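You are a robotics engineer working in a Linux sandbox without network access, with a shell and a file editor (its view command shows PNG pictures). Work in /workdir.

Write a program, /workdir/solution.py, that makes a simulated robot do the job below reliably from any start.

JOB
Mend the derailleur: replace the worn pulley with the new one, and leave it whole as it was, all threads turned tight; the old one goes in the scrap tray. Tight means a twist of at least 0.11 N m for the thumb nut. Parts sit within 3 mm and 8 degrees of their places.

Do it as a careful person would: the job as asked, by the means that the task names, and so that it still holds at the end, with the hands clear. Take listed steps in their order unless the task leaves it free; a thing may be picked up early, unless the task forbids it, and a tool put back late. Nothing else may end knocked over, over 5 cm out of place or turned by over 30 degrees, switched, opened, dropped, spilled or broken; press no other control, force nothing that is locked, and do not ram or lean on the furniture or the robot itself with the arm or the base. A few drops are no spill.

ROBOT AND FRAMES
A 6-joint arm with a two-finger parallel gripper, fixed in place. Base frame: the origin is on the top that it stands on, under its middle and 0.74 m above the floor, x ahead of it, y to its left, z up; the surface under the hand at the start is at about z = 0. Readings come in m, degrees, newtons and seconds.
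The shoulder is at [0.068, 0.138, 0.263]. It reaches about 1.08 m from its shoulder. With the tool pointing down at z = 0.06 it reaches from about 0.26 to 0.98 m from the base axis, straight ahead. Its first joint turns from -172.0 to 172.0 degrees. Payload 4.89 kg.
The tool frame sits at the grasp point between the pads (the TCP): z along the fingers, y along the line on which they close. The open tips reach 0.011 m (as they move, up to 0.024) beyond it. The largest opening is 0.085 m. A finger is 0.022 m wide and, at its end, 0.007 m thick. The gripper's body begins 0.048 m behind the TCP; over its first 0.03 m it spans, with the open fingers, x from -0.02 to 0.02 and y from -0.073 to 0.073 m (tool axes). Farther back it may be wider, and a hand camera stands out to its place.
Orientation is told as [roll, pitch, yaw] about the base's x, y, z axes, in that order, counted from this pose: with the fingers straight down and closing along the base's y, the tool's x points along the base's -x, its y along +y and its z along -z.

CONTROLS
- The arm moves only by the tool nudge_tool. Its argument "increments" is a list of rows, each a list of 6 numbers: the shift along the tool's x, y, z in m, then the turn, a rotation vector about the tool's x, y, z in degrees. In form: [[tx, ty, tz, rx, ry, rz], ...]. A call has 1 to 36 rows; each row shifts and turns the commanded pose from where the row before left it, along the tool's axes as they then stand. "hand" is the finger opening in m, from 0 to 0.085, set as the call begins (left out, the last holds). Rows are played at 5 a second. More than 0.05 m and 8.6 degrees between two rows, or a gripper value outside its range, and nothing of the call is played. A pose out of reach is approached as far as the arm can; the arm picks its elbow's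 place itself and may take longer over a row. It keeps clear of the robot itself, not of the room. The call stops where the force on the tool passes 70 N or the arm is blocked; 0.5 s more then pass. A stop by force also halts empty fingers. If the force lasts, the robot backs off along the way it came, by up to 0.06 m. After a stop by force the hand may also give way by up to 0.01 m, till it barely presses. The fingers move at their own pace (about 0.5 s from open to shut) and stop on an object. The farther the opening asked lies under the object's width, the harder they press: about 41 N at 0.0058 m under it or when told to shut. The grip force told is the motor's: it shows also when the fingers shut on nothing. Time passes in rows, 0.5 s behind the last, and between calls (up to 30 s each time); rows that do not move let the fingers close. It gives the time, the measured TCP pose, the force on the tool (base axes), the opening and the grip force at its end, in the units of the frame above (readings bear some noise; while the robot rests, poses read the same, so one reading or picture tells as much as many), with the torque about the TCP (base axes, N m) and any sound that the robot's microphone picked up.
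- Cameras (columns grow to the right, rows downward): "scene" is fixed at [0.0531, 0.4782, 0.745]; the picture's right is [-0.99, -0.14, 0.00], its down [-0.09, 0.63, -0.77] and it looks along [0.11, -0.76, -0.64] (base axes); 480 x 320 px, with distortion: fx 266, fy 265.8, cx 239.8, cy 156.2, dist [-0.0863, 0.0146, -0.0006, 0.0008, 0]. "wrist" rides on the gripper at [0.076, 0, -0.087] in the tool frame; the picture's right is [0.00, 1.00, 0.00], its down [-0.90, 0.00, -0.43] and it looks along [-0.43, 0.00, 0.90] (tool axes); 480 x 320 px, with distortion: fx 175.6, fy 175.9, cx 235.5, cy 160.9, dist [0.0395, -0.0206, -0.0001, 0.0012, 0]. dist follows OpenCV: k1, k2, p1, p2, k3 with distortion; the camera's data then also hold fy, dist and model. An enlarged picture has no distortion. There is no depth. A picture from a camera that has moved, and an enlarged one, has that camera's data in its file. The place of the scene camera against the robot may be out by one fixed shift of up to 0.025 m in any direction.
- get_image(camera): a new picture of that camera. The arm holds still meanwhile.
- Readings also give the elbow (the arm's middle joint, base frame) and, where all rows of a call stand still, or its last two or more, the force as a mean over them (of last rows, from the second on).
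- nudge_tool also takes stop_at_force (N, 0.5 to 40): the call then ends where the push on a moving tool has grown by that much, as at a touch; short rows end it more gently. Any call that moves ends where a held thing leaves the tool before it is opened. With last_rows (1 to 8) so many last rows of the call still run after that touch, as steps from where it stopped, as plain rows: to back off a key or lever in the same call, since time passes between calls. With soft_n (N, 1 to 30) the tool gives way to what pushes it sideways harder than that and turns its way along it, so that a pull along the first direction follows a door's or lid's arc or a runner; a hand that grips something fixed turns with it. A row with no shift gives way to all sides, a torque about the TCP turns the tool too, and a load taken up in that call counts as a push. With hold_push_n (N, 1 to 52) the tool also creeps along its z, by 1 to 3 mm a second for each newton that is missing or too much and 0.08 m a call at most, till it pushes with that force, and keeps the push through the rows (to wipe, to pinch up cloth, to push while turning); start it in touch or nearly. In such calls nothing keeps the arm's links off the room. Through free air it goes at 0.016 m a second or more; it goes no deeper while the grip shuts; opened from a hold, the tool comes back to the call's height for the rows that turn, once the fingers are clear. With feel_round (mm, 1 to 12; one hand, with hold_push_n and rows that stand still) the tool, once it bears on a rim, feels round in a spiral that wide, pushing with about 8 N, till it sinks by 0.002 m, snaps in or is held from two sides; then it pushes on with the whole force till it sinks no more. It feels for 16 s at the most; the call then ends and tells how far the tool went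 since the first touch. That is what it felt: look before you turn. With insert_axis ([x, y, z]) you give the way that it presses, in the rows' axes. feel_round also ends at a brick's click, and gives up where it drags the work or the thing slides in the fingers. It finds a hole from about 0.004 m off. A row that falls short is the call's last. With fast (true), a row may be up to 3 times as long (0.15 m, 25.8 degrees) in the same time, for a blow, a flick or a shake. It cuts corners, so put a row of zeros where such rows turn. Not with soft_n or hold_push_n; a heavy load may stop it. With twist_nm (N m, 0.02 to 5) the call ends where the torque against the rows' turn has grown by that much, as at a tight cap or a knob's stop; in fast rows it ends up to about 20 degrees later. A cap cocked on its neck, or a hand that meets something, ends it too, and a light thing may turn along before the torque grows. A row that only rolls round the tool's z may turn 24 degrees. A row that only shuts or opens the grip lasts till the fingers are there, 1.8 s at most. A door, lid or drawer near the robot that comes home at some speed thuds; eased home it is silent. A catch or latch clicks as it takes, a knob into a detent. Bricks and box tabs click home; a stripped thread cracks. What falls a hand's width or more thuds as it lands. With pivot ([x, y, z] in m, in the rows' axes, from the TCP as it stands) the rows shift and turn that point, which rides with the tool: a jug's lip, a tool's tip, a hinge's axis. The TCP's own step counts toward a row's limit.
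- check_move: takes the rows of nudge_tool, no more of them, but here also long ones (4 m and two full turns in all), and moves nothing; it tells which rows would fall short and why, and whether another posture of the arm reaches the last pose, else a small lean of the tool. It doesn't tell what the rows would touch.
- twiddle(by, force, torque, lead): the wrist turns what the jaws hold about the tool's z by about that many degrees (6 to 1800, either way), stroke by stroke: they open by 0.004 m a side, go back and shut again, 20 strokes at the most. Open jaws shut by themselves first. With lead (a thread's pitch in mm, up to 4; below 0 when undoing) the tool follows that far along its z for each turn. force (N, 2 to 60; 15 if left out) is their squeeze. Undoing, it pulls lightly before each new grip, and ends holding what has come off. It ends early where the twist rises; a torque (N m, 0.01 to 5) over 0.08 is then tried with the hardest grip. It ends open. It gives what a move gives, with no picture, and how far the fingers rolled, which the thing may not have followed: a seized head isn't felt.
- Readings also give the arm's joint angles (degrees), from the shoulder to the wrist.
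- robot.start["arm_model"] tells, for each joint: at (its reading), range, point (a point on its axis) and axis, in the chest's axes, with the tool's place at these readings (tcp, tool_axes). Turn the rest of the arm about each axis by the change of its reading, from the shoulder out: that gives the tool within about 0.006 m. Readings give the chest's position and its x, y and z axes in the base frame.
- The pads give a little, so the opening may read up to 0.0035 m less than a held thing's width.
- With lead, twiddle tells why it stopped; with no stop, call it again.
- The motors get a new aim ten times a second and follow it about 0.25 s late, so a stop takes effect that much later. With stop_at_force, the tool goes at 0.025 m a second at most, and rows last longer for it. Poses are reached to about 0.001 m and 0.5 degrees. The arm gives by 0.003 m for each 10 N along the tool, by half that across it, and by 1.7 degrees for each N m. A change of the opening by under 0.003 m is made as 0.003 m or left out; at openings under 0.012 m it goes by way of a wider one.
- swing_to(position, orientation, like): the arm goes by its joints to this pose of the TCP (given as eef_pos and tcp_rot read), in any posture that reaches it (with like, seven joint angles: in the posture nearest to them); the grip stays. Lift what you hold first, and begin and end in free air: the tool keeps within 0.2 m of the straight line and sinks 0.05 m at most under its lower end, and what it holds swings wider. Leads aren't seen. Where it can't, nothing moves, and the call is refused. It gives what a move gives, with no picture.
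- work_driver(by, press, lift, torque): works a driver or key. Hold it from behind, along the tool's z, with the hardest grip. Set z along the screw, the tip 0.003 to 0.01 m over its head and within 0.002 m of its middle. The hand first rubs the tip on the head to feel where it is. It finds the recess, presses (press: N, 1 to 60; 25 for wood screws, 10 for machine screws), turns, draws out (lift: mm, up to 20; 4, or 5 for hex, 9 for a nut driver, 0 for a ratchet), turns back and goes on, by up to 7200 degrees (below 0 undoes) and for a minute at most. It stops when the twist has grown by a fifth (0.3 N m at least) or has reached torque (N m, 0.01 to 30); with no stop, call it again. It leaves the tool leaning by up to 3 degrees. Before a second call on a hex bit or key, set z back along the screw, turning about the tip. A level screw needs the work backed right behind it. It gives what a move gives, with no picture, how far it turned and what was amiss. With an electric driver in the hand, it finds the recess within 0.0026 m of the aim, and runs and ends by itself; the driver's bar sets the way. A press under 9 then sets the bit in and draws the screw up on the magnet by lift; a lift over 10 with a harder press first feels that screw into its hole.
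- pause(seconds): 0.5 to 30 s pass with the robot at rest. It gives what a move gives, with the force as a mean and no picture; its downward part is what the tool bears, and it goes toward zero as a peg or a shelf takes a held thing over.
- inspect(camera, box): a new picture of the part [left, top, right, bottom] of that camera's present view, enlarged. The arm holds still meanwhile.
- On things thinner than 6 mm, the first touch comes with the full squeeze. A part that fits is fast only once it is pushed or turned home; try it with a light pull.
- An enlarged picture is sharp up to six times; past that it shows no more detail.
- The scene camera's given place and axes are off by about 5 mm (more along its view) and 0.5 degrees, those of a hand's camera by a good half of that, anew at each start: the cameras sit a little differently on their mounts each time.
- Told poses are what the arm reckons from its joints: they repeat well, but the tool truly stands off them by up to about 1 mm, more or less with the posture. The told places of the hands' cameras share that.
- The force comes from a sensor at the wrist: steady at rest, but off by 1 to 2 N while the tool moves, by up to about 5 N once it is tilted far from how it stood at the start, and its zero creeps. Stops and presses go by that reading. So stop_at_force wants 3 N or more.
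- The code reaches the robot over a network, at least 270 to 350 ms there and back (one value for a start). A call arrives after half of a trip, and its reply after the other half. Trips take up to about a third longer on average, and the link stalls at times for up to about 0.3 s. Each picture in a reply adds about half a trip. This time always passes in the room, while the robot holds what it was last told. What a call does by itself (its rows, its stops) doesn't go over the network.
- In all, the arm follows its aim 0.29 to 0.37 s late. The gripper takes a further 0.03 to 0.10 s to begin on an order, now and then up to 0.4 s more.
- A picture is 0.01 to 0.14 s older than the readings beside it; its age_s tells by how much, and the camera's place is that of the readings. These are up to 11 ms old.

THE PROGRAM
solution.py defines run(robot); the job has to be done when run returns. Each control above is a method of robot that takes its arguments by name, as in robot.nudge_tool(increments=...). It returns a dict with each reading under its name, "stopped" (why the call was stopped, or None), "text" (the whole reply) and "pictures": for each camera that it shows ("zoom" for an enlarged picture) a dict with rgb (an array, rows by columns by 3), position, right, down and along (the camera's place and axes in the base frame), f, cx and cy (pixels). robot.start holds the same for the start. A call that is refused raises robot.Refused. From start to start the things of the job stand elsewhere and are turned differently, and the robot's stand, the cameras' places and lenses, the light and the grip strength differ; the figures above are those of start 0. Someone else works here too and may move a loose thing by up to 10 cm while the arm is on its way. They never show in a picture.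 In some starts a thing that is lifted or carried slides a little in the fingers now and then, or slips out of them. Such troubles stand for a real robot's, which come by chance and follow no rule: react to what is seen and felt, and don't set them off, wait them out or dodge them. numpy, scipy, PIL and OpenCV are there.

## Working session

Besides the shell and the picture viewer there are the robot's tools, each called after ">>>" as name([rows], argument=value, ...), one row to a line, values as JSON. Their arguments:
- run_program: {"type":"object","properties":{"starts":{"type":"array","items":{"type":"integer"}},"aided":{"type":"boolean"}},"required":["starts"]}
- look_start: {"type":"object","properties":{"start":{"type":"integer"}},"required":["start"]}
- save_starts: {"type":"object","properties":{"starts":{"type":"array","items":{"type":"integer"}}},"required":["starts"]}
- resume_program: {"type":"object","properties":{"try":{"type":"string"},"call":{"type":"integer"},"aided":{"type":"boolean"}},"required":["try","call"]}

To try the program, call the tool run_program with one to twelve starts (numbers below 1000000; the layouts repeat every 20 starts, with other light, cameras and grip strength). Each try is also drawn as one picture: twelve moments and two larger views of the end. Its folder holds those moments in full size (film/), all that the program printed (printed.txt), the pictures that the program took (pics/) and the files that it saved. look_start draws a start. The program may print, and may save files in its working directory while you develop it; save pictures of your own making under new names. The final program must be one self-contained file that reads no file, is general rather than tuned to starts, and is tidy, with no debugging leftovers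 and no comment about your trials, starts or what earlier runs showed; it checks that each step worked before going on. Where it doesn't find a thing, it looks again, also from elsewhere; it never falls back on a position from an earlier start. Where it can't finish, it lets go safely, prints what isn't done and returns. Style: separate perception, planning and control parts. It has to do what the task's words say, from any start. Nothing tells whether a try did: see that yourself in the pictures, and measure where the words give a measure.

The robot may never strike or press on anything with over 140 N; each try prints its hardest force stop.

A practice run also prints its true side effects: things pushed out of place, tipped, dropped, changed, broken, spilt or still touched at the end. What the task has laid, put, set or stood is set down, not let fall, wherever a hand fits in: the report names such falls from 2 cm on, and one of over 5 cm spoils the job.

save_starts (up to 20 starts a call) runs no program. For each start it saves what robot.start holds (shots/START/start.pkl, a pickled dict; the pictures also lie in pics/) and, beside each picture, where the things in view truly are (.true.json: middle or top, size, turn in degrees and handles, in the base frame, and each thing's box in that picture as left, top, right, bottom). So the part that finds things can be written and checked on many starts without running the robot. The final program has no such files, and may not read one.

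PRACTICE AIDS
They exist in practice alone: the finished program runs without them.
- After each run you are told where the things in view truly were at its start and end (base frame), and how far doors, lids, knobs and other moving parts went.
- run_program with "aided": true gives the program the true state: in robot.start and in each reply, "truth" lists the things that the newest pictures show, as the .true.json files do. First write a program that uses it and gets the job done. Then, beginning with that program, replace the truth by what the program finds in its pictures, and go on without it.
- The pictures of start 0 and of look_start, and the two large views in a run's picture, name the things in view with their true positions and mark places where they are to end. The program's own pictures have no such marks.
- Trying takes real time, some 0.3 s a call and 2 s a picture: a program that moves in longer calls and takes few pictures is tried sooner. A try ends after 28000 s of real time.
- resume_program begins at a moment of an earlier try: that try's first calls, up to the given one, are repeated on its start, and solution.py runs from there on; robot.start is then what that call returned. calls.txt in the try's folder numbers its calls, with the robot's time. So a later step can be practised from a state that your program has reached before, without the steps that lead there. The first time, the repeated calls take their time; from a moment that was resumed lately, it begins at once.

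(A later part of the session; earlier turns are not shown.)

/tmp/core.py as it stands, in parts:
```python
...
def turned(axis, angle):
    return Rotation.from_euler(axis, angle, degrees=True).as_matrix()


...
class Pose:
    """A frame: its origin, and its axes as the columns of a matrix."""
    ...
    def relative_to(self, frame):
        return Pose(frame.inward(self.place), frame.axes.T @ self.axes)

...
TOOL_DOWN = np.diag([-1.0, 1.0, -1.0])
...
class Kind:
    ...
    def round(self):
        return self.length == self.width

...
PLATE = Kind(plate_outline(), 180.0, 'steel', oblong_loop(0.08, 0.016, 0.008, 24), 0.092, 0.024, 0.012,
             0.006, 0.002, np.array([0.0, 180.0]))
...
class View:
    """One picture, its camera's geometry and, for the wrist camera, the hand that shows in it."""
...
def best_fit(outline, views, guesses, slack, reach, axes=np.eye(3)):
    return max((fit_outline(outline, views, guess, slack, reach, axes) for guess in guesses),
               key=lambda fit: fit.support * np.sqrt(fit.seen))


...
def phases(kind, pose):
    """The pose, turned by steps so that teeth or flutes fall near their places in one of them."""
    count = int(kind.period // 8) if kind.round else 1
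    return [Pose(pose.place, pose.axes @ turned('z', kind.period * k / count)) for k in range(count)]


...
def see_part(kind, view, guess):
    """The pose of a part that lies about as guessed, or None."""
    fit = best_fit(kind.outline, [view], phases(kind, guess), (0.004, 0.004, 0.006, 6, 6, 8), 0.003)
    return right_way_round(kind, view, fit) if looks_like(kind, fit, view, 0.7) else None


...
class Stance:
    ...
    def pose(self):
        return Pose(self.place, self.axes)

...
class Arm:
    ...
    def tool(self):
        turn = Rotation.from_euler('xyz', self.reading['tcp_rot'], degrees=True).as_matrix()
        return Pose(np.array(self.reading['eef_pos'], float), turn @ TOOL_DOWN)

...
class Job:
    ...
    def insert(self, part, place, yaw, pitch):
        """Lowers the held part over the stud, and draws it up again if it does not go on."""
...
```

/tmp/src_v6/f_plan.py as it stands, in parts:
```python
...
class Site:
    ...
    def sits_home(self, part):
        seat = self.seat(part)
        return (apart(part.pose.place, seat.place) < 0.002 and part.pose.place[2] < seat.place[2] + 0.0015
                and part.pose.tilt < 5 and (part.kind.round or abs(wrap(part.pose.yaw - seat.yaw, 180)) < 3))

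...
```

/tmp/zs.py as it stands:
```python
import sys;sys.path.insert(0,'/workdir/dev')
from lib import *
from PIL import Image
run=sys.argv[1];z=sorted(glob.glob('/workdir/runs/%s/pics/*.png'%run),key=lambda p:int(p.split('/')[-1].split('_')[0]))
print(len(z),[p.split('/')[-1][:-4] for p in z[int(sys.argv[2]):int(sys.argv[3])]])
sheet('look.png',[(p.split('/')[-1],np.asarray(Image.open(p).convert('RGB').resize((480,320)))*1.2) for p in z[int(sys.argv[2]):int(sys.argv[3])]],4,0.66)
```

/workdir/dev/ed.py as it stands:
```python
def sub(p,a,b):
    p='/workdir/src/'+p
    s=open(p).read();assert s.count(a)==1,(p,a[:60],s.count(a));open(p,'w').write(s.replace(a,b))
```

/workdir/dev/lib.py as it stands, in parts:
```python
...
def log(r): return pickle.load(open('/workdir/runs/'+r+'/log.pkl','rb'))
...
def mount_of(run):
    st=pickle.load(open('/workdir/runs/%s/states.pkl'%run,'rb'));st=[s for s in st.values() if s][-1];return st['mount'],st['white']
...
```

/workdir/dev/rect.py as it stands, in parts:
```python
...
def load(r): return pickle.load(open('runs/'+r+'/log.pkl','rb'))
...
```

>>> run_program(starts=[1001,1006,1000])

```text
start 1001: the program ran to its end; ended at 985 s after 557 calls; force stops 0; side effects: none; picture: runs/038_start1001/film.png
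truly, at the start (base frame, m): upper pulley middle [0.386, -0.09, 0.038], turned 180.0 degrees; new pulley middle [0.659, -0.185, 0.005], turned 94.0 degrees; cage plate middle [0.42, -0.09, 0.049], turned 180.0 degrees; thumb nut middle [0.454, -0.09, 0.052], turned 180.0 degrees; thumb nut middle [0.386, -0.09, 0.052], turned 180.0 degrees; worn pulley middle [0.454, -0.09, 0.038], turned 180.0 degrees; scrap tray top [0.599, -0.063, 0.004], turned 144.0 degrees
truly, at the end (base frame, m): upper pulley middle [0.386, -0.09, 0.038], turned -180.0 degrees; new pulley middle [0.454, -0.09, 0.038], turned 24.0 degrees; cage plate middle [0.421, -0.09, 0.049], turned -180.0 degrees; thumb nut middle [0.454, -0.09, 0.052], turned -152.0 degrees; thumb nut middle [0.386, -0.09, 0.052], turned 54.0 degrees; worn pulley middle [0.599, -0.064, 0.009], turned -151.0 degrees; scrap tray top [0.599, -0.063, 0.004], turned 144.0 degrees; scrap tray middle [0.599, -0.063, 0.014], turned 144.0 degrees; leaflet middle [0.325, -0.33, 0.133], turned -171.0 degrees
the second thumb nut: tight at 0.18 N m
the first thumb nut: tight at 0.18 N m
The derailleur is mended.

start 1006: the program ran to its end; ended at 985 s after 534 calls; force stops 0; side effects: none; picture: runs/038_start1006/film.png
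truly, at the start (base frame, m): upper pulley middle [0.336, -0.19, 0.038], turned 180.0 degrees; new pulley middle [0.527, -0.115, 0.005], turned 71.0 degrees; cage plate middle [0.37, -0.19, 0.049], turned 180.0 degrees; thumb nut middle [0.404, -0.19, 0.052], turned 180.0 degrees; thumb nut middle [0.336, -0.19, 0.052], turned 180.0 degrees; worn pulley middle [0.404, -0.19, 0.038], turned 180.0 degrees; scrap tray top [0.626, -0.168, 0.004], turned -99.0 degrees; leaflet middle [0.368, -0.407, 0.133], turned -164.0 degrees; scrap tray middle [0.626, -0.168, 0.014], turned -99.0 degrees
truly, at the end (base frame, m): upper pulley middle [0.336, -0.19, 0.038], turned 180.0 degrees; new pulley middle [0.404, -0.19, 0.038], turned 74.0 degrees; cage plate middle [0.37, -0.19, 0.049], turned -180.0 degrees; thumb nut middle [0.404, -0.19, 0.052], turned -156.0 degrees; thumb nut middle [0.336, -0.19, 0.052], turned -135.0 degrees; worn pulley middle [0.627, -0.169, 0.009], turned 147.0 degrees; scrap tray top [0.626, -0.168, 0.004], turned -98.0 degrees; leaflet middle [0.368, -0.407, 0.133], turned -164.0 degrees; scrap tray middle [0.626, -0.168, 0.014], turned -98.0 degrees
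the second thumb nut: tight at 0.19 N m
the first thumb nut: tight at 0.18 N m
The derailleur is mended.

start 1000: the program ran to its end; ended at 980 s after 536 calls; force stops 0; side effects: none; picture: runs/038_start1000/film.png
truly, at the start (base frame, m): upper pulley middle [0.336, -0.09, 0.038], turned 180.0 degrees; new pulley middle [0.55, 0.024, 0.005], turned -42.0 degrees; cage plate middle [0.37, -0.09, 0.049], turned 180.0 degrees; thumb nut middle [0.404, -0.09, 0.052], turned 180.0 degrees; thumb nut middle [0.336, -0.09, 0.052], turned 180.0 degrees; worn pulley middle [0.404, -0.09, 0.038], turned 180.0 degrees; scrap tray top [0.67, -0.07, 0.004], turned 180.0 degrees; scrap tray middle [0.67, -0.07, 0.014], turned 180.0 degrees
truly, at the end (base frame, m): upper pulley middle [0.336, -0.09, 0.038], turned -180.0 degrees; new pulley middle [0.404, -0.09, 0.038], turned -139.0 degrees; cage plate middle [0.37, -0.09, 0.049], turned 180.0 degrees; thumb nut middle [0.404, -0.09, 0.052], turned -155.0 degrees; thumb nut middle [0.336, -0.09, 0.052], turned -135.0 degrees; worn pulley middle [0.67, -0.072, 0.009], turned -114.0 degrees; scrap tray top [0.67, -0.07, 0.004], turned -180.0 degrees; leaflet middle [0.246, -0.327, 0.133], turned 180.0 degrees; scrap tray middle [0.67, -0.07, 0.014], turned -180.0 degrees
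the second thumb nut: tight at 0.26 N m
the first thumb nut: tight at 0.21 N m
The derailleur is mended.
```

```bash
cd /workdir && grep -h 'cage plate' runs/038_start1001/steps.txt | tail -6 | cut -c1-170; cat > /tmp/d8.py <<'EOF'
import sys,json;sys.path.insert(0,'/workdir/dev')
from lib import *
from core import *
from PIL import Image
d='/workdir/runs/037_start1001/pics/'
st=log('038_start1001')[0][2];m,w=mount_of('038_start1001')
T0=tool(st['eef_pos'],st['tcp_rot']);on=View(st['pictures']['wrist']).camera.relative_to(T0)
rng=np.random.default_rng(0)
for n in (391,395,413):
    j=json.load(open(d+'%d_zoom.json'%n));j['rgb']=np.asarray(Image.open(d+'%d_zoom.png'%n).convert('RGB'))
    c=View(j).camera
    ax=turned('z',0)@TOOL_DOWN
    T=Pose(c.place-ax@on.place,ax)
    v=View(j,T,0.017,m,w)
    for k in range(6):
        g=Pose(np.array((0.42,-0.09,0.049))+rng.normal(0,0.0005,3),turned('z',180)@turned('x',rng.normal(0,1)))
        fit=best_fit(PLATE.outline,[v],phases(PLATE,g),(0.004,0.004,0.006,6,6,8),0.003)
        p=see_part(PLATE,v,g)
        print(n,np.round(fit.pose.place*1e3,1),'tilt %.1f sup %.2f seen %.2f'%(fit.pose.tilt,fit.support,fit.seen),None if p is None else round(p.tilt,1))
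EOF
python /tmp/d8.py; python /tmp/zs.py 037_start1006 -46 -22 | cut -c1-60
```

```text
 #305 t502 take(cage plate) -> None
  #308 t506 spot(cage plate, P[432.2, 62.0, 6.0] y0.1 t0.0) -> P[432.2, 61.9, 6.0] y0.2 t0.0
  #310 t506 grip(cage plate, S[432.2, 61.9, 28.4] y0.2 p0, 0.019) -> True
 #317 t518 mount(cage plate) -> None
  #321 t522 insert(cage plate, [420.2, -90.2, 49.0], 0.1343, 0) -> True
  #326 t530 spot(cage plate, P[420.3, -90.5, 49.3] y0.3 t0.3) -> P[420.0, -90.5, 49.4] y0.1 t2.4
391 [419.7 -90.4  49. ] tilt 1.2 sup 0.90 seen 0.71 1.2
391 [419.7 -90.3  49. ] tilt 0.9 sup 0.89 seen 0.71 0.9
391 [419.7 -90.4  49. ] tilt 1.2 sup 0.90 seen 0.71 1.2
391 [419.7 -90.4  49. ] tilt 1.4 sup 0.91 seen 0.71 1.4
391 [419.7 -90.3  49. ] tilt 0.9 sup 0.89 seen 0.71 0.9
391 [419.7 -90.4  49. ] tilt 1.1 sup 0.90 seen 0.71 1.1
395 [419.5 -90.3  49. ] tilt 0.7 sup 0.90 seen 0.81 0.7
395 [419.5 -90.3  49. ] tilt 0.5 sup 0.89 seen 0.81 0.5
395 [419.5 -90.3  49.1] tilt 0.4 sup 0.88 seen 0.81 0.4
395 [419.5 -90.2  49.1] tilt 0.5 sup 0.88 seen 0.81 0.5
395 [419.5 -90.2  49.1] tilt 0.3 sup 0.88 seen 0.81 0.3
395 [419.5 -90.2  49.1] tilt 0.6 sup 0.87 seen 0.81 0.6
413 [419.6 -90.2  48.9] tilt 1.7 sup 0.91 seen 0.71 1.7
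413 [419.6 -90.1  48.8] tilt 0.9 sup 0.91 seen 0.71 0.9
413 [419.6 -90.2  48.8] tilt 1.4 sup 0.91 seen 0.71 1.4
413 [419.6 -90.2  48.9] tilt 1.6 sup 0.91 seen 0.71 1.6
413 [419.6 -90.1  48.8] tilt 0.5 sup 0.89 seen 0.71 0.5
413 [419.6 -90.1  48.8] tilt 0.9 sup 0.91 seen 0.71 0.9
65 ['271_zoom', '275_zoom', '280_zoom', '285_zoom', '291_zoo
```

View /workdir/pics/look.png

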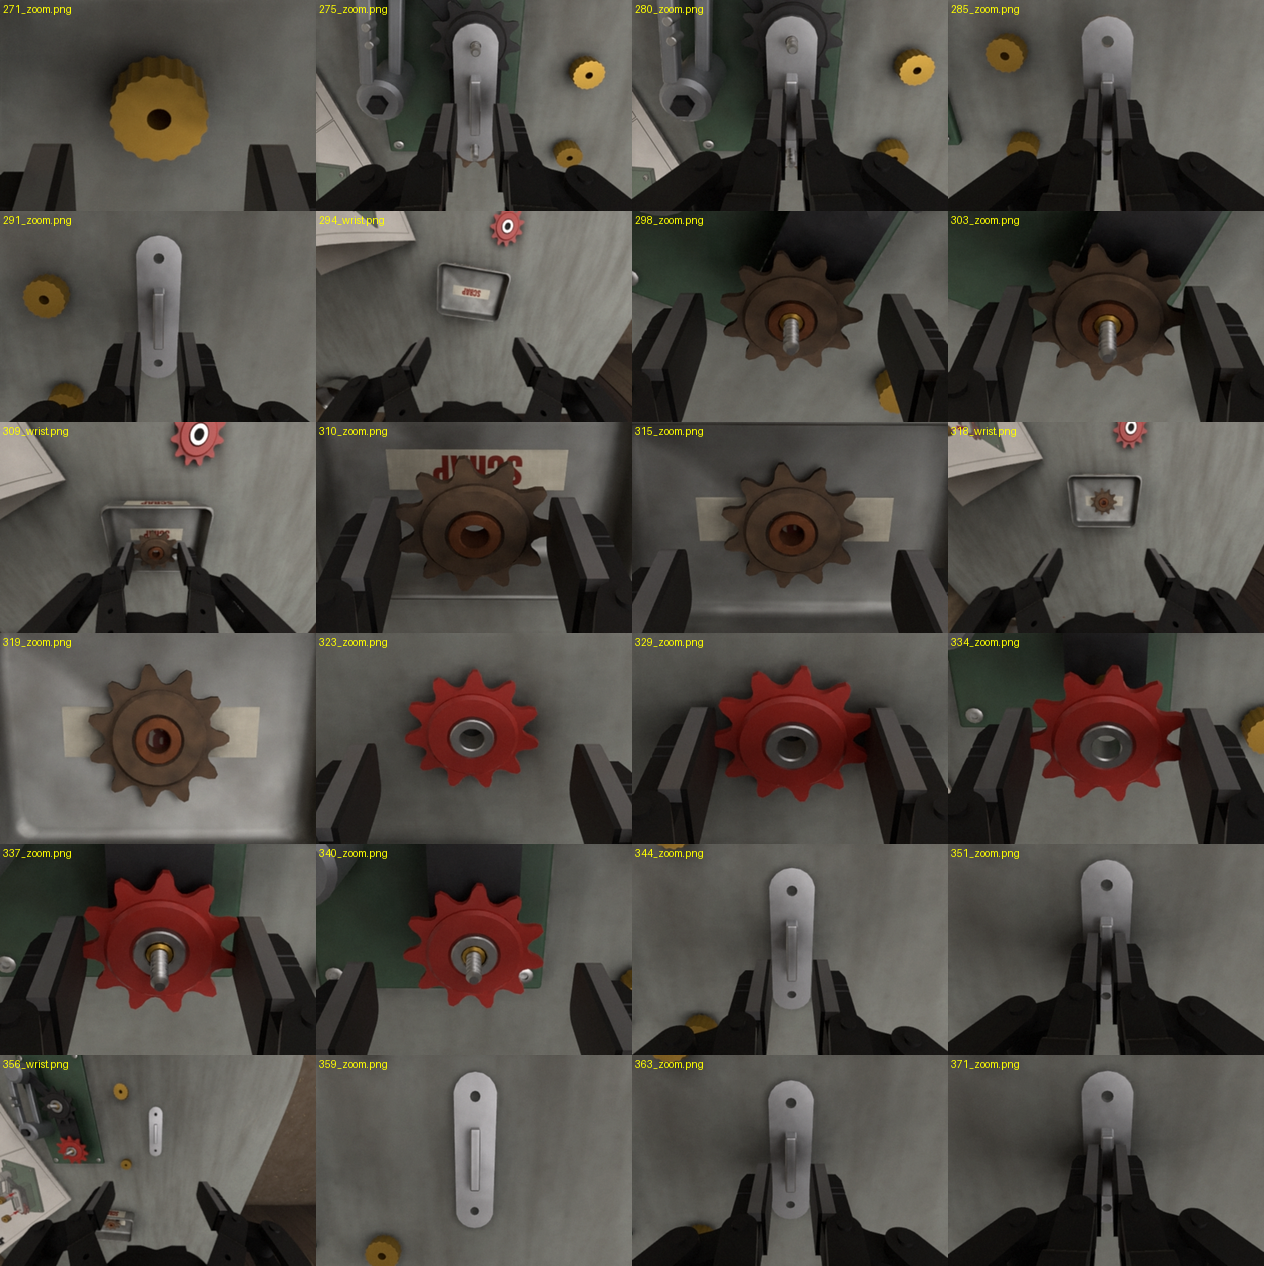

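```bash
cd /workdir && python /tmp/zs.py 037_start1006 -19 -7 | cut -c1-200; awk '{print $1,$2,$4}' runs/037_start1006/calls.txt | sed -n '385,620p' | awk '{if($3!=p){if(p)print s,t,p,n; s=$1;t=$2;n=0;p=$3} n++} END{print s,t,p,n}' | awk '$4>3'
```

```text
65 ['387_zoom', '390_wrist', '393_zoom', '508_zoom', '567_zoom', '573_zoom', '578_zoom', '582_zoom', '587_zoom', '591_zoom', '595_zoom', '683_zoom']
385 583.7 check_move 73
460 612.8 check_move 55
524 648.3 nudge_tool 4
545 676.9 nudge_tool 76
```

View /workdir/pics/look.png

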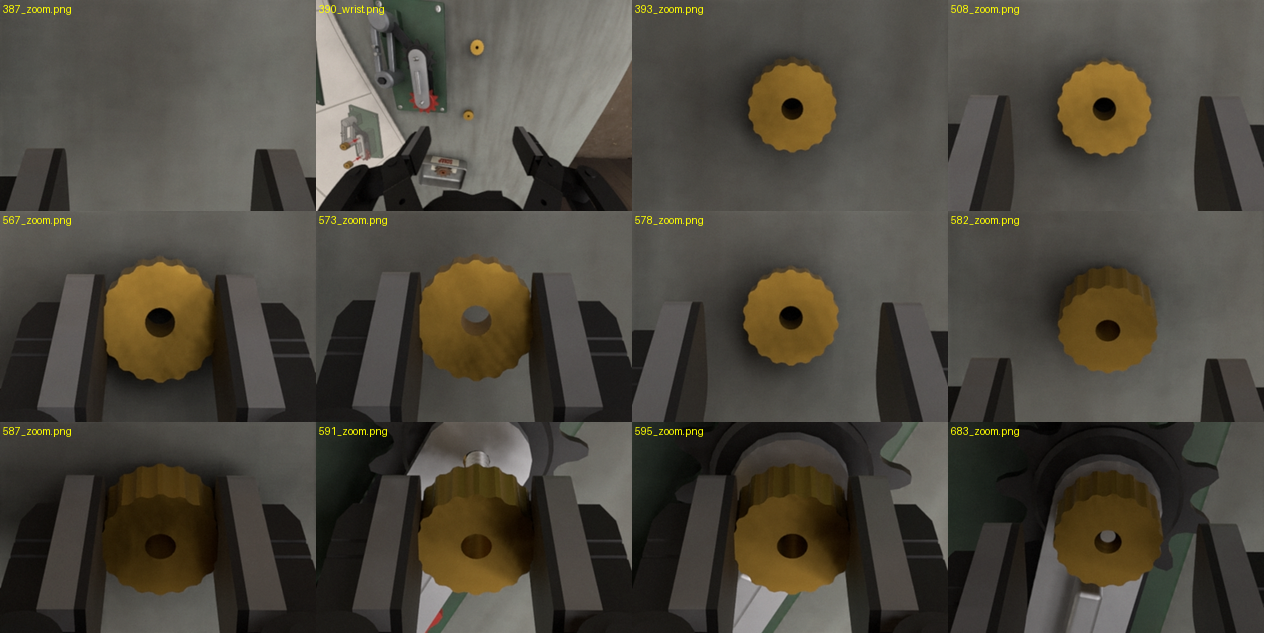

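```bash
cd /workdir && python - <<'EOF'
import sys;sys.path.insert(0,'/workdir/dev')
from ed import sub
sub('f_plan.py','and part.pose.tilt < 5 and (part.kind.round','and part.pose.tilt < 7 and (part.kind.round')
EOF
python dev/build.py final && awk 'length>120' solution.py | wc -l && grep -cE 'pickle|truth|DEV' solution.py; rm -rf /tmp/src_v7; cp -r src /tmp/src_v7; md5sum solution.py; tail -20 solution.py
```

```text
1901 lines
0
0
8cc1e4ced0d1a1af04e2bd544eab4d9b  solution.py
        if self.site is not None:
            self.rise()
            self.arm.follow([self.arm.stance.at(max(self.arm.stance.place[2], 0.2))], hand=WIDEST)
            self.overlook(self.site.frame.place, 0.25)


def run(robot):
    job = Job(robot)
    steps = job.steps()
    try:
        while steps:
            steps[0][1]()
            steps.pop(0)
        print('The derailleur is mended.')
    except (Trouble, LetGo, robot.Refused) as trouble:
        print(f'Stopped: {trouble}. Not done: ' + '; '.join(words for words, _ in steps) + '.')
    try:
        job.withdraw()
    except (Trouble, LetGo, robot.Refused) as trouble:
        print(f'The hand could not be withdrawn: {trouble}.')
```

>>> run_program(starts=[2012,2013,2014,2015,2016,2017,2018,2019,2022,2024,2029,2031])

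```text
start 2012: the program ran to its end; ended at 1048 s after 603 calls; force stops 0; side effects: none; picture: runs/039_start2012/film.png
truly, at the start (base frame, m): upper pulley middle [0.19, 0.586, 0.038], turned -90.0 degrees; new pulley middle [0.154, 0.76, 0.005], turned 4.0 degrees; cage plate middle [0.19, 0.62, 0.049], turned -90.0 degrees; thumb nut middle [0.19, 0.654, 0.052], turned -90.0 degrees; thumb nut middle [0.19, 0.586, 0.052], turned -90.0 degrees; worn pulley middle [0.19, 0.654, 0.038], turned -90.0 degrees; scrap tray top [0.264, 0.769, 0.004], turned 91.0 degrees; leaflet middle [0.49, 0.569, 0.133], turned -85.0 degrees; lid middle [0.53, 0.02, 0.173], turned -70.0 degrees; spray can middle [0.53, 0.02, 0.089], turned -70.0 degrees
truly, at the end (base frame, m): upper pulley middle [0.19, 0.586, 0.038], turned -90.0 degrees; new pulley middle [0.19, 0.654, 0.038], turned -98.0 degrees; cage plate middle [0.19, 0.621, 0.049], turned -90.0 degrees; thumb nut middle [0.19, 0.654, 0.052], turned -39.0 degrees; thumb nut middle [0.19, 0.586, 0.052], turned 150.0 degrees; worn pulley middle [0.265, 0.77, 0.009], turned -24.0 degrees; scrap tray top [0.264, 0.769, 0.004], turned 91.0 degrees; scrap tray middle [0.264, 0.769, 0.014], turned 91.0 degrees; leaflet middle [0.49, 0.569, 0.133], turned -85.0 degrees
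the second thumb nut: tight at 0.24 N m
the first thumb nut: it slipped out of the fingers
the first thumb nut: it was put down for a better grip
the first thumb nut: it was put down for a better grip
the first thumb nut: tight at 0.20 N m
The derailleur is mended.

start 2013: the program ran to its end; ended at 1274 s after 620 calls; force stops 0; side effects: none; picture: runs/039_start2013/film.png
truly, at the start (base frame, m): upper pulley middle [0.139, -0.266, 0.038], turned 135.0 degrees; new pulley middle [0.26, -0.335, 0.005], turned 119.0 degrees; cage plate middle [0.163, -0.29, 0.049], turned 135.0 degrees; thumb nut middle [0.187, -0.314, 0.052], turned 135.0 degrees; thumb nut middle [0.139, -0.266, 0.052], turned 135.0 degrees; worn pulley middle [0.187, -0.314, 0.038], turned 135.0 degrees; scrap tray top [0.389, -0.488, 0.004], turned 135.0 degrees; scrap tray middle [0.389, -0.488, 0.014], turned 135.0 degrees; leaflet middle [0.002, -0.421, 0.133], turned 134.0 degrees
truly, at the end (base frame, m): upper pulley middle [0.139, -0.266, 0.038], turned 135.0 degrees; new pulley middle [0.187, -0.314, 0.038], turned 78.0 degrees; cage plate middle [0.163, -0.29, 0.049], turned 136.0 degrees; thumb nut middle [0.187, -0.314, 0.052], turned -155.0 degrees; thumb nut middle [0.139, -0.266, 0.052], turned 8.0 degrees; worn pulley middle [0.388, -0.489, 0.009], turned -159.0 degrees; scrap tray top [0.389, -0.488, 0.004], turned 135.0 degrees; leaflet middle [0.002, -0.421, 0.133], turned 134.0 degrees; scrap tray middle [0.389, -0.488, 0.014], turned 135.0 degrees
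the second thumb nut: tight at 0.18 N m
the first thumb nut: tight at 0.17 N m
The derailleur is mended.

start 2014: the program ran to its end; ended at 1011 s after 531 calls; force stops 0; side effects: none; picture: runs/039_start2014/film.png
truly, at the start (base frame, m): upper pulley middle [0.286, -0.19, 0.038], turned 180.0 degrees; new pulley middle [0.485, -0.216, 0.005], turned 18.0 degrees; cage plate middle [0.32, -0.19, 0.049], turned 180.0 degrees; thumb nut middle [0.354, -0.19, 0.052], turned 180.0 degrees; thumb nut middle [0.286, -0.19, 0.052], turned 180.0 degrees; worn pulley middle [0.354, -0.19, 0.038], turned 180.0 degrees; scrap tray top [0.62, -0.17, 0.004], turned 180.0 degrees; scrap tray middle [0.62, -0.17, 0.014], turned 180.0 degrees; leaflet middle [0.397, -0.49, 0.133], turned -177.0 degrees
truly, at the end (base frame, m): upper pulley middle [0.286, -0.19, 0.038], turned 180.0 degrees; new pulley middle [0.354, -0.19, 0.038], turned -74.0 degrees; cage plate middle [0.32, -0.19, 0.049], turned 180.0 degrees; thumb nut middle [0.354, -0.19, 0.052], turned -152.0 degrees; thumb nut middle [0.286, -0.19, 0.052], turned -135.0 degrees; worn pulley middle [0.618, -0.156, 0.009], turned 9.0 degrees; scrap tray top [0.62, -0.17, 0.004], turned 180.0 degrees; leaflet middle [0.397, -0.49, 0.133], turned -177.0 degrees; scrap tray middle [0.62, -0.17, 0.014], turned 180.0 degrees
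the worn pulley: it slipped out of the fingers
the second thumb nut: tight at 0.21 N m
the first thumb nut: tight at 0.18 N m
The derailleur is mended.

start 2015: the program ran to its end; ended at 1028 s after 558 calls; force stops 0; side effects: none; picture: runs/039_start2015/film.png
truly, at the start (base frame, m): upper pulley middle [0.422, -0.407, 0.038], turned 135.0 degrees; new pulley middle [0.582, -0.54, 0.005], turned -88.0 degrees; cage plate middle [0.446, -0.431, 0.049], turned 135.0 degrees; thumb nut middle [0.47, -0.455, 0.052], turned 135.0 degrees; thumb nut middle [0.422, -0.407, 0.052], turned 135.0 degrees; worn pulley middle [0.47, -0.455, 0.038], turned 135.0 degrees; scrap tray top [0.672, -0.629, 0.004], turned 135.0 degrees
truly, at the end (base frame, m): upper pulley middle [0.421, -0.407, 0.038], turned 135.0 degrees; new pulley middle [0.47, -0.456, 0.038], turned -168.0 degrees; cage plate middle [0.446, -0.431, 0.049], turned 135.0 degrees; thumb nut middle [0.47, -0.455, 0.052], turned 179.0 degrees; thumb nut middle [0.422, -0.407, 0.052], turned -161.0 degrees; worn pulley middle [0.672, -0.631, 0.009], turned -159.0 degrees; scrap tray top [0.672, -0.629, 0.004], turned 135.0 degrees; leaflet middle [0.188, -0.478, 0.133], turned 139.0 degrees; scrap tray middle [0.672, -0.629, 0.014], turned 135.0 degrees
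the second thumb nut: tight at 0.24 N m
the first thumb nut: tight at 0.21 N m
The derailleur is mended.

start 2016: the program ran to its end; ended at 947 s after 522 calls; force stops 0; side effects: none; picture: runs/039_start2016/film.png
truly, at the start (base frame, m): upper pulley middle [0.386, -0.19, 0.038], turned 180.0 degrees; new pulley middle [0.611, -0.284, 0.005], turned 6.0 degrees; cage plate middle [0.42, -0.19, 0.049], turned 180.0 degrees; thumb nut middle [0.454, -0.19, 0.052], turned 180.0 degrees; thumb nut middle [0.386, -0.19, 0.052], turned 180.0 degrees; worn pulley middle [0.454, -0.19, 0.038], turned 180.0 degrees; scrap tray top [0.675, -0.168, 0.004], turned 9.0 degrees; leaflet middle [0.497, -0.479, 0.133], turned 171.0 degrees; scrap tray middle [0.675, -0.168, 0.014], turned 9.0 degrees
truly, at the end (base frame, m): upper pulley middle [0.386, -0.19, 0.038], turned 180.0 degrees; new pulley middle [0.454, -0.19, 0.038], turned -107.0 degrees; cage plate middle [0.42, -0.19, 0.049], turned -180.0 degrees; thumb nut middle [0.454, -0.19, 0.052], turned -156.0 degrees; thumb nut middle [0.386, -0.19, 0.052], turned -136.0 degrees; worn pulley middle [0.672, -0.17, 0.009], turned -104.0 degrees; scrap tray top [0.675, -0.168, 0.004], turned 9.0 degrees; leaflet middle [0.497, -0.479, 0.133], turned 171.0 degrees; scrap tray middle [0.675, -0.168, 0.014], turned 9.0 degrees
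the second thumb nut: tight at 0.26 N m
the first thumb nut: tight at 0.22 N m
The derailleur is mended.

start 2017: the program ran to its end; ended at 1000 s after 538 calls; force stops 0; side effects: none; picture: runs/039_start2017/film.png
truly, at the start (base frame, m): upper pulley middle [0.386, -0.14, 0.038], turned 180.0 degrees; new pulley middle [0.606, -0.164, 0.005], turned 23.0 degrees; cage plate middle [0.42, -0.14, 0.049], turned 180.0 degrees; thumb nut middle [0.454, -0.14, 0.052], turned 180.0 degrees; thumb nut middle [0.386, -0.14, 0.052], turned 180.0 degrees; worn pulley middle [0.454, -0.14, 0.038], turned 180.0 degrees; scrap tray top [0.72, -0.12, 0.004], turned 180.0 degrees; scrap tray middle [0.72, -0.12, 0.014], turned 180.0 degrees
truly, at the end (base frame, m): upper pulley middle [0.386, -0.14, 0.038], turned 180.0 degrees; new pulley middle [0.454, -0.14, 0.038], turned -24.0 degrees; cage plate middle [0.42, -0.14, 0.049], turned -180.0 degrees; thumb nut middle [0.454, -0.14, 0.052], turned -156.0 degrees; thumb nut middle [0.386, -0.14, 0.052], turned -136.0 degrees; worn pulley middle [0.721, -0.12, 0.009], turned -114.0 degrees; scrap tray top [0.72, -0.12, 0.004], turned 180.0 degrees; leaflet middle [0.496, -0.393, 0.133], turned -159.0 degrees; scrap tray middle [0.72, -0.12, 0.014], turned 180.0 degrees
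the second thumb nut: tight at 0.23 N m
the first thumb nut: tight at 0.20 N m
The derailleur is mended.

start 2018: the program ran to its end; ended at 595 s after 296 calls; force stops 0; side effects: jw nut2 on the floor; picture: runs/039_start2018/film.png
truly, at the start (base frame, m): upper pulley middle [0.139, -0.266, 0.038], turned 135.0 degrees; new pulley middle [0.362, -0.276, 0.005], turned 52.0 degrees; cage plate middle [0.163, -0.29, 0.049], turned 135.0 degrees; thumb nut middle [0.187, -0.314, 0.052], turned 135.0 degrees; thumb nut middle [0.139, -0.266, 0.052], turned 135.0 degrees; worn pulley middle [0.187, -0.314, 0.038], turned 135.0 degrees; scrap tray top [0.389, -0.488, 0.004], turned 135.0 degrees
truly, at the end (base frame, m): upper pulley middle [0.138, -0.266, 0.038], turned 135.0 degrees; new pulley middle [0.362, -0.276, 0.005], turned 52.0 degrees; cage plate middle [0.163, -0.29, 0.049], turned 135.0 degrees; thumb nut middle [0.297, -0.311, 0.006], turned 144.0 degrees; worn pulley middle [0.187, -0.314, 0.038], turned 135.0 degrees; scrap tray top [0.389, -0.488, 0.004], turned 135.0 degrees; leaflet middle [0.0, -0.483, 0.133], turned 136.0 degrees; scrap tray middle [0.389, -0.488, 0.014], turned 135.0 degrees
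the second thumb nut: it slipped out of the fingers
Stopped: the second thumb nut is not to be found. Not done: take off the second thumb nut; take off the cage plate; check where the scrap tray is; lay the worn pulley in the scrap tray; fit the new pulley; put the cage plate back; put back and tighten the second thumb nut; put back and tighten the first thumb nut; check the scrap tray.

start 2019: the program ran to its end; ended at 992 s after 548 calls; force stops 0; side effects: none; picture: runs/039_start2019/film.png
truly, at the start (base frame, m): upper pulley middle [0.336, -0.09, 0.038], turned 180.0 degrees; new pulley middle [0.512, -0.133, 0.005], turned 64.0 degrees; cage plate middle [0.37, -0.09, 0.049], turned 180.0 degrees; thumb nut middle [0.404, -0.09, 0.052], turned 180.0 degrees; thumb nut middle [0.336, -0.09, 0.052], turned 180.0 degrees; worn pulley middle [0.404, -0.09, 0.038], turned 180.0 degrees; scrap tray top [0.67, -0.07, 0.004], turned 180.0 degrees; leaflet middle [0.361, -0.329, 0.133], turned 179.0 degrees; scrap tray middle [0.67, -0.07, 0.014], turned 180.0 degrees
truly, at the end (base frame, m): upper pulley middle [0.336, -0.09, 0.038], turned -180.0 degrees; new pulley middle [0.404, -0.09, 0.038], turned -24.0 degrees; cage plate middle [0.371, -0.09, 0.049], turned -180.0 degrees; thumb nut middle [0.404, -0.09, 0.052], turned 153.0 degrees; thumb nut middle [0.336, -0.09, 0.052], turned 57.0 degrees; worn pulley middle [0.668, -0.07, 0.009], turned -110.0 degrees; scrap tray top [0.67, -0.07, 0.004], turned 180.0 degrees; leaflet middle [0.361, -0.329, 0.133], turned 179.0 degrees; scrap tray middle [0.67, -0.07, 0.014], turned 180.0 degrees
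the second thumb nut: tight at 0.22 N m
the first thumb nut: tight at 0.30 N m
The derailleur is mended.

start 2022: the program ran to its end; ended at 984 s after 552 calls; force stops 0; side effects: none; picture: runs/039_start2022/film.png
truly, at the start (base frame, m): upper pulley middle [0.586, -0.19, 0.038], turned 180.0 degrees; new pulley middle [0.761, -0.206, 0.005], turned 4.0 degrees; cage plate middle [0.62, -0.19, 0.049], turned 180.0 degrees; thumb nut middle [0.654, -0.19, 0.052], turned 180.0 degrees; thumb nut middle [0.586, -0.19, 0.052], turned 180.0 degrees; worn pulley middle [0.654, -0.19, 0.038], turned 180.0 degrees; scrap tray top [0.871, -0.247, 0.004], turned -114.0 degrees; leaflet middle [0.57, -0.427, 0.133], turned -174.0 degrees
truly, at the end (base frame, m): upper pulley middle [0.586, -0.19, 0.038], turned 180.0 degrees; new pulley middle [0.654, -0.19, 0.038], turned 24.0 degrees; cage plate middle [0.621, -0.19, 0.049], turned 180.0 degrees; thumb nut middle [0.654, -0.19, 0.052], turned -155.0 degrees; thumb nut middle [0.586, -0.19, 0.052], turned 60.0 degrees; worn pulley middle [0.872, -0.249, 0.009], turned 131.0 degrees; scrap tray top [0.871, -0.247, 0.004], turned -114.0 degrees; leaflet middle [0.57, -0.427, 0.133], turned -174.0 degrees; scrap tray middle [0.871, -0.247, 0.014], turned -114.0 degrees
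the second thumb nut: tight at 0.18 N m
the first thumb nut: tight at 0.23 N m
The derailleur is mended.

start 2024: the program ran to its end; ended at 1102 s after 542 calls; force stops 0; side effects: none; picture: runs/039_start2024/film.png
truly, at the start (base frame, m): upper pulley middle [0.286, -0.14, 0.038], turned 180.0 degrees; new pulley middle [0.468, -0.131, 0.005], turned 44.0 degrees; cage plate middle [0.32, -0.14, 0.049], turned 180.0 degrees; thumb nut middle [0.354, -0.14, 0.052], turned 180.0 degrees; thumb nut middle [0.286, -0.14, 0.052], turned 180.0 degrees; worn pulley middle [0.354, -0.14, 0.038], turned 180.0 degrees; scrap tray top [0.579, -0.133, 0.004], turned 98.0 degrees; scrap tray middle [0.579, -0.133, 0.014], turned 98.0 degrees; leaflet middle [0.329, -0.385, 0.133], turned -170.0 degrees
truly, at the end (base frame, m): upper pulley middle [0.286, -0.14, 0.038], turned -180.0 degrees; new pulley middle [0.354, -0.14, 0.038], turned 41.0 degrees; cage plate middle [0.32, -0.14, 0.049], turned 180.0 degrees; thumb nut middle [0.354, -0.14, 0.052], turned -156.0 degrees; thumb nut middle [0.286, -0.14, 0.052], turned -134.0 degrees; worn pulley middle [0.581, -0.134, 0.009], turned 167.0 degrees; scrap tray top [0.579, -0.133, 0.004], turned 98.0 degrees; leaflet middle [0.329, -0.385, 0.133], turned -170.0 degrees; scrap tray middle [0.579, -0.133, 0.014], turned 98.0 degrees
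the second thumb nut: tight at 0.24 N m
the first thumb nut: tight at 0.20 N m
The derailleur is mended.

start 2029: the program ran to its end; ended at 1023 s after 548 calls; force stops 0; side effects: none; picture: runs/039_start2029/film.png
truly, at the start (base frame, m): upper pulley middle [0.336, -0.09, 0.038], turned 180.0 degrees; new pulley middle [0.428, 0.002, 0.005], turned 154.0 degrees; cage plate middle [0.37, -0.09, 0.049], turned 180.0 degrees; thumb nut middle [0.404, -0.09, 0.052], turned 180.0 degrees; thumb nut middle [0.336, -0.09, 0.052], turned 180.0 degrees; worn pulley middle [0.404, -0.09, 0.038], turned 180.0 degrees; scrap tray top [0.575, -0.099, 0.004], turned 44.0 degrees; scrap tray middle [0.575, -0.099, 0.014], turned 44.0 degrees
truly, at the end (base frame, m): upper pulley middle [0.336, -0.09, 0.038], turned -180.0 degrees; new pulley middle [0.404, -0.09, 0.038], turned -172.0 degrees; cage plate middle [0.37, -0.09, 0.049], turned 180.0 degrees; thumb nut middle [0.404, -0.09, 0.052], turned -154.0 degrees; thumb nut middle [0.336, -0.09, 0.052], turned -136.0 degrees; worn pulley middle [0.575, -0.102, 0.009], turned 110.0 degrees; scrap tray top [0.575, -0.099, 0.004], turned 44.0 degrees; scrap tray middle [0.575, -0.099, 0.014], turned 44.0 degrees; leaflet middle [0.337, -0.39, 0.133], turned -176.0 degrees
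the second thumb nut: tight at 0.23 N m
the first thumb nut: tight at 0.19 N m
The derailleur is mended.

start 2031: the program ran to its end; ended at 1006 s after 550 calls; force stops 0; side effects: none; picture: runs/039_start2031/film.png
truly, at the start (base frame, m): upper pulley middle [0.286, -0.19, 0.038], turned 180.0 degrees; new pulley middle [0.463, -0.18, 0.005], turned -88.0 degrees; cage plate middle [0.32, -0.19, 0.049], turned 180.0 degrees; thumb nut middle [0.354, -0.19, 0.052], turned 180.0 degrees; thumb nut middle [0.286, -0.19, 0.052], turned 180.0 degrees; worn pulley middle [0.354, -0.19, 0.038], turned 180.0 degrees; scrap tray top [0.62, -0.17, 0.004], turned 180.0 degrees; scrap tray middle [0.62, -0.17, 0.014], turned 180.0 degrees; leaflet middle [0.345, -0.464, 0.133], turned 167.0 degrees
truly, at the end (base frame, m): upper pulley middle [0.286, -0.19, 0.038], turned -180.0 degrees; new pulley middle [0.354, -0.19, 0.038], turned -172.0 degrees; cage plate middle [0.321, -0.19, 0.049], turned 180.0 degrees; thumb nut middle [0.354, -0.19, 0.052], turned 27.0 degrees; thumb nut middle [0.286, -0.19, 0.052], turned 46.0 degrees; worn pulley middle [0.619, -0.17, 0.009], turned -114.0 degrees; scrap tray top [0.62, -0.17, 0.004], turned -180.0 degrees; leaflet middle [0.345, -0.464, 0.133], turned 167.0 degrees; scrap tray middle [0.62, -0.17, 0.014], turned -180.0 degrees
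the second thumb nut: tight at 0.28 N m
the first thumb nut: tight at 0.22 N m
The derailleur is mended.
```

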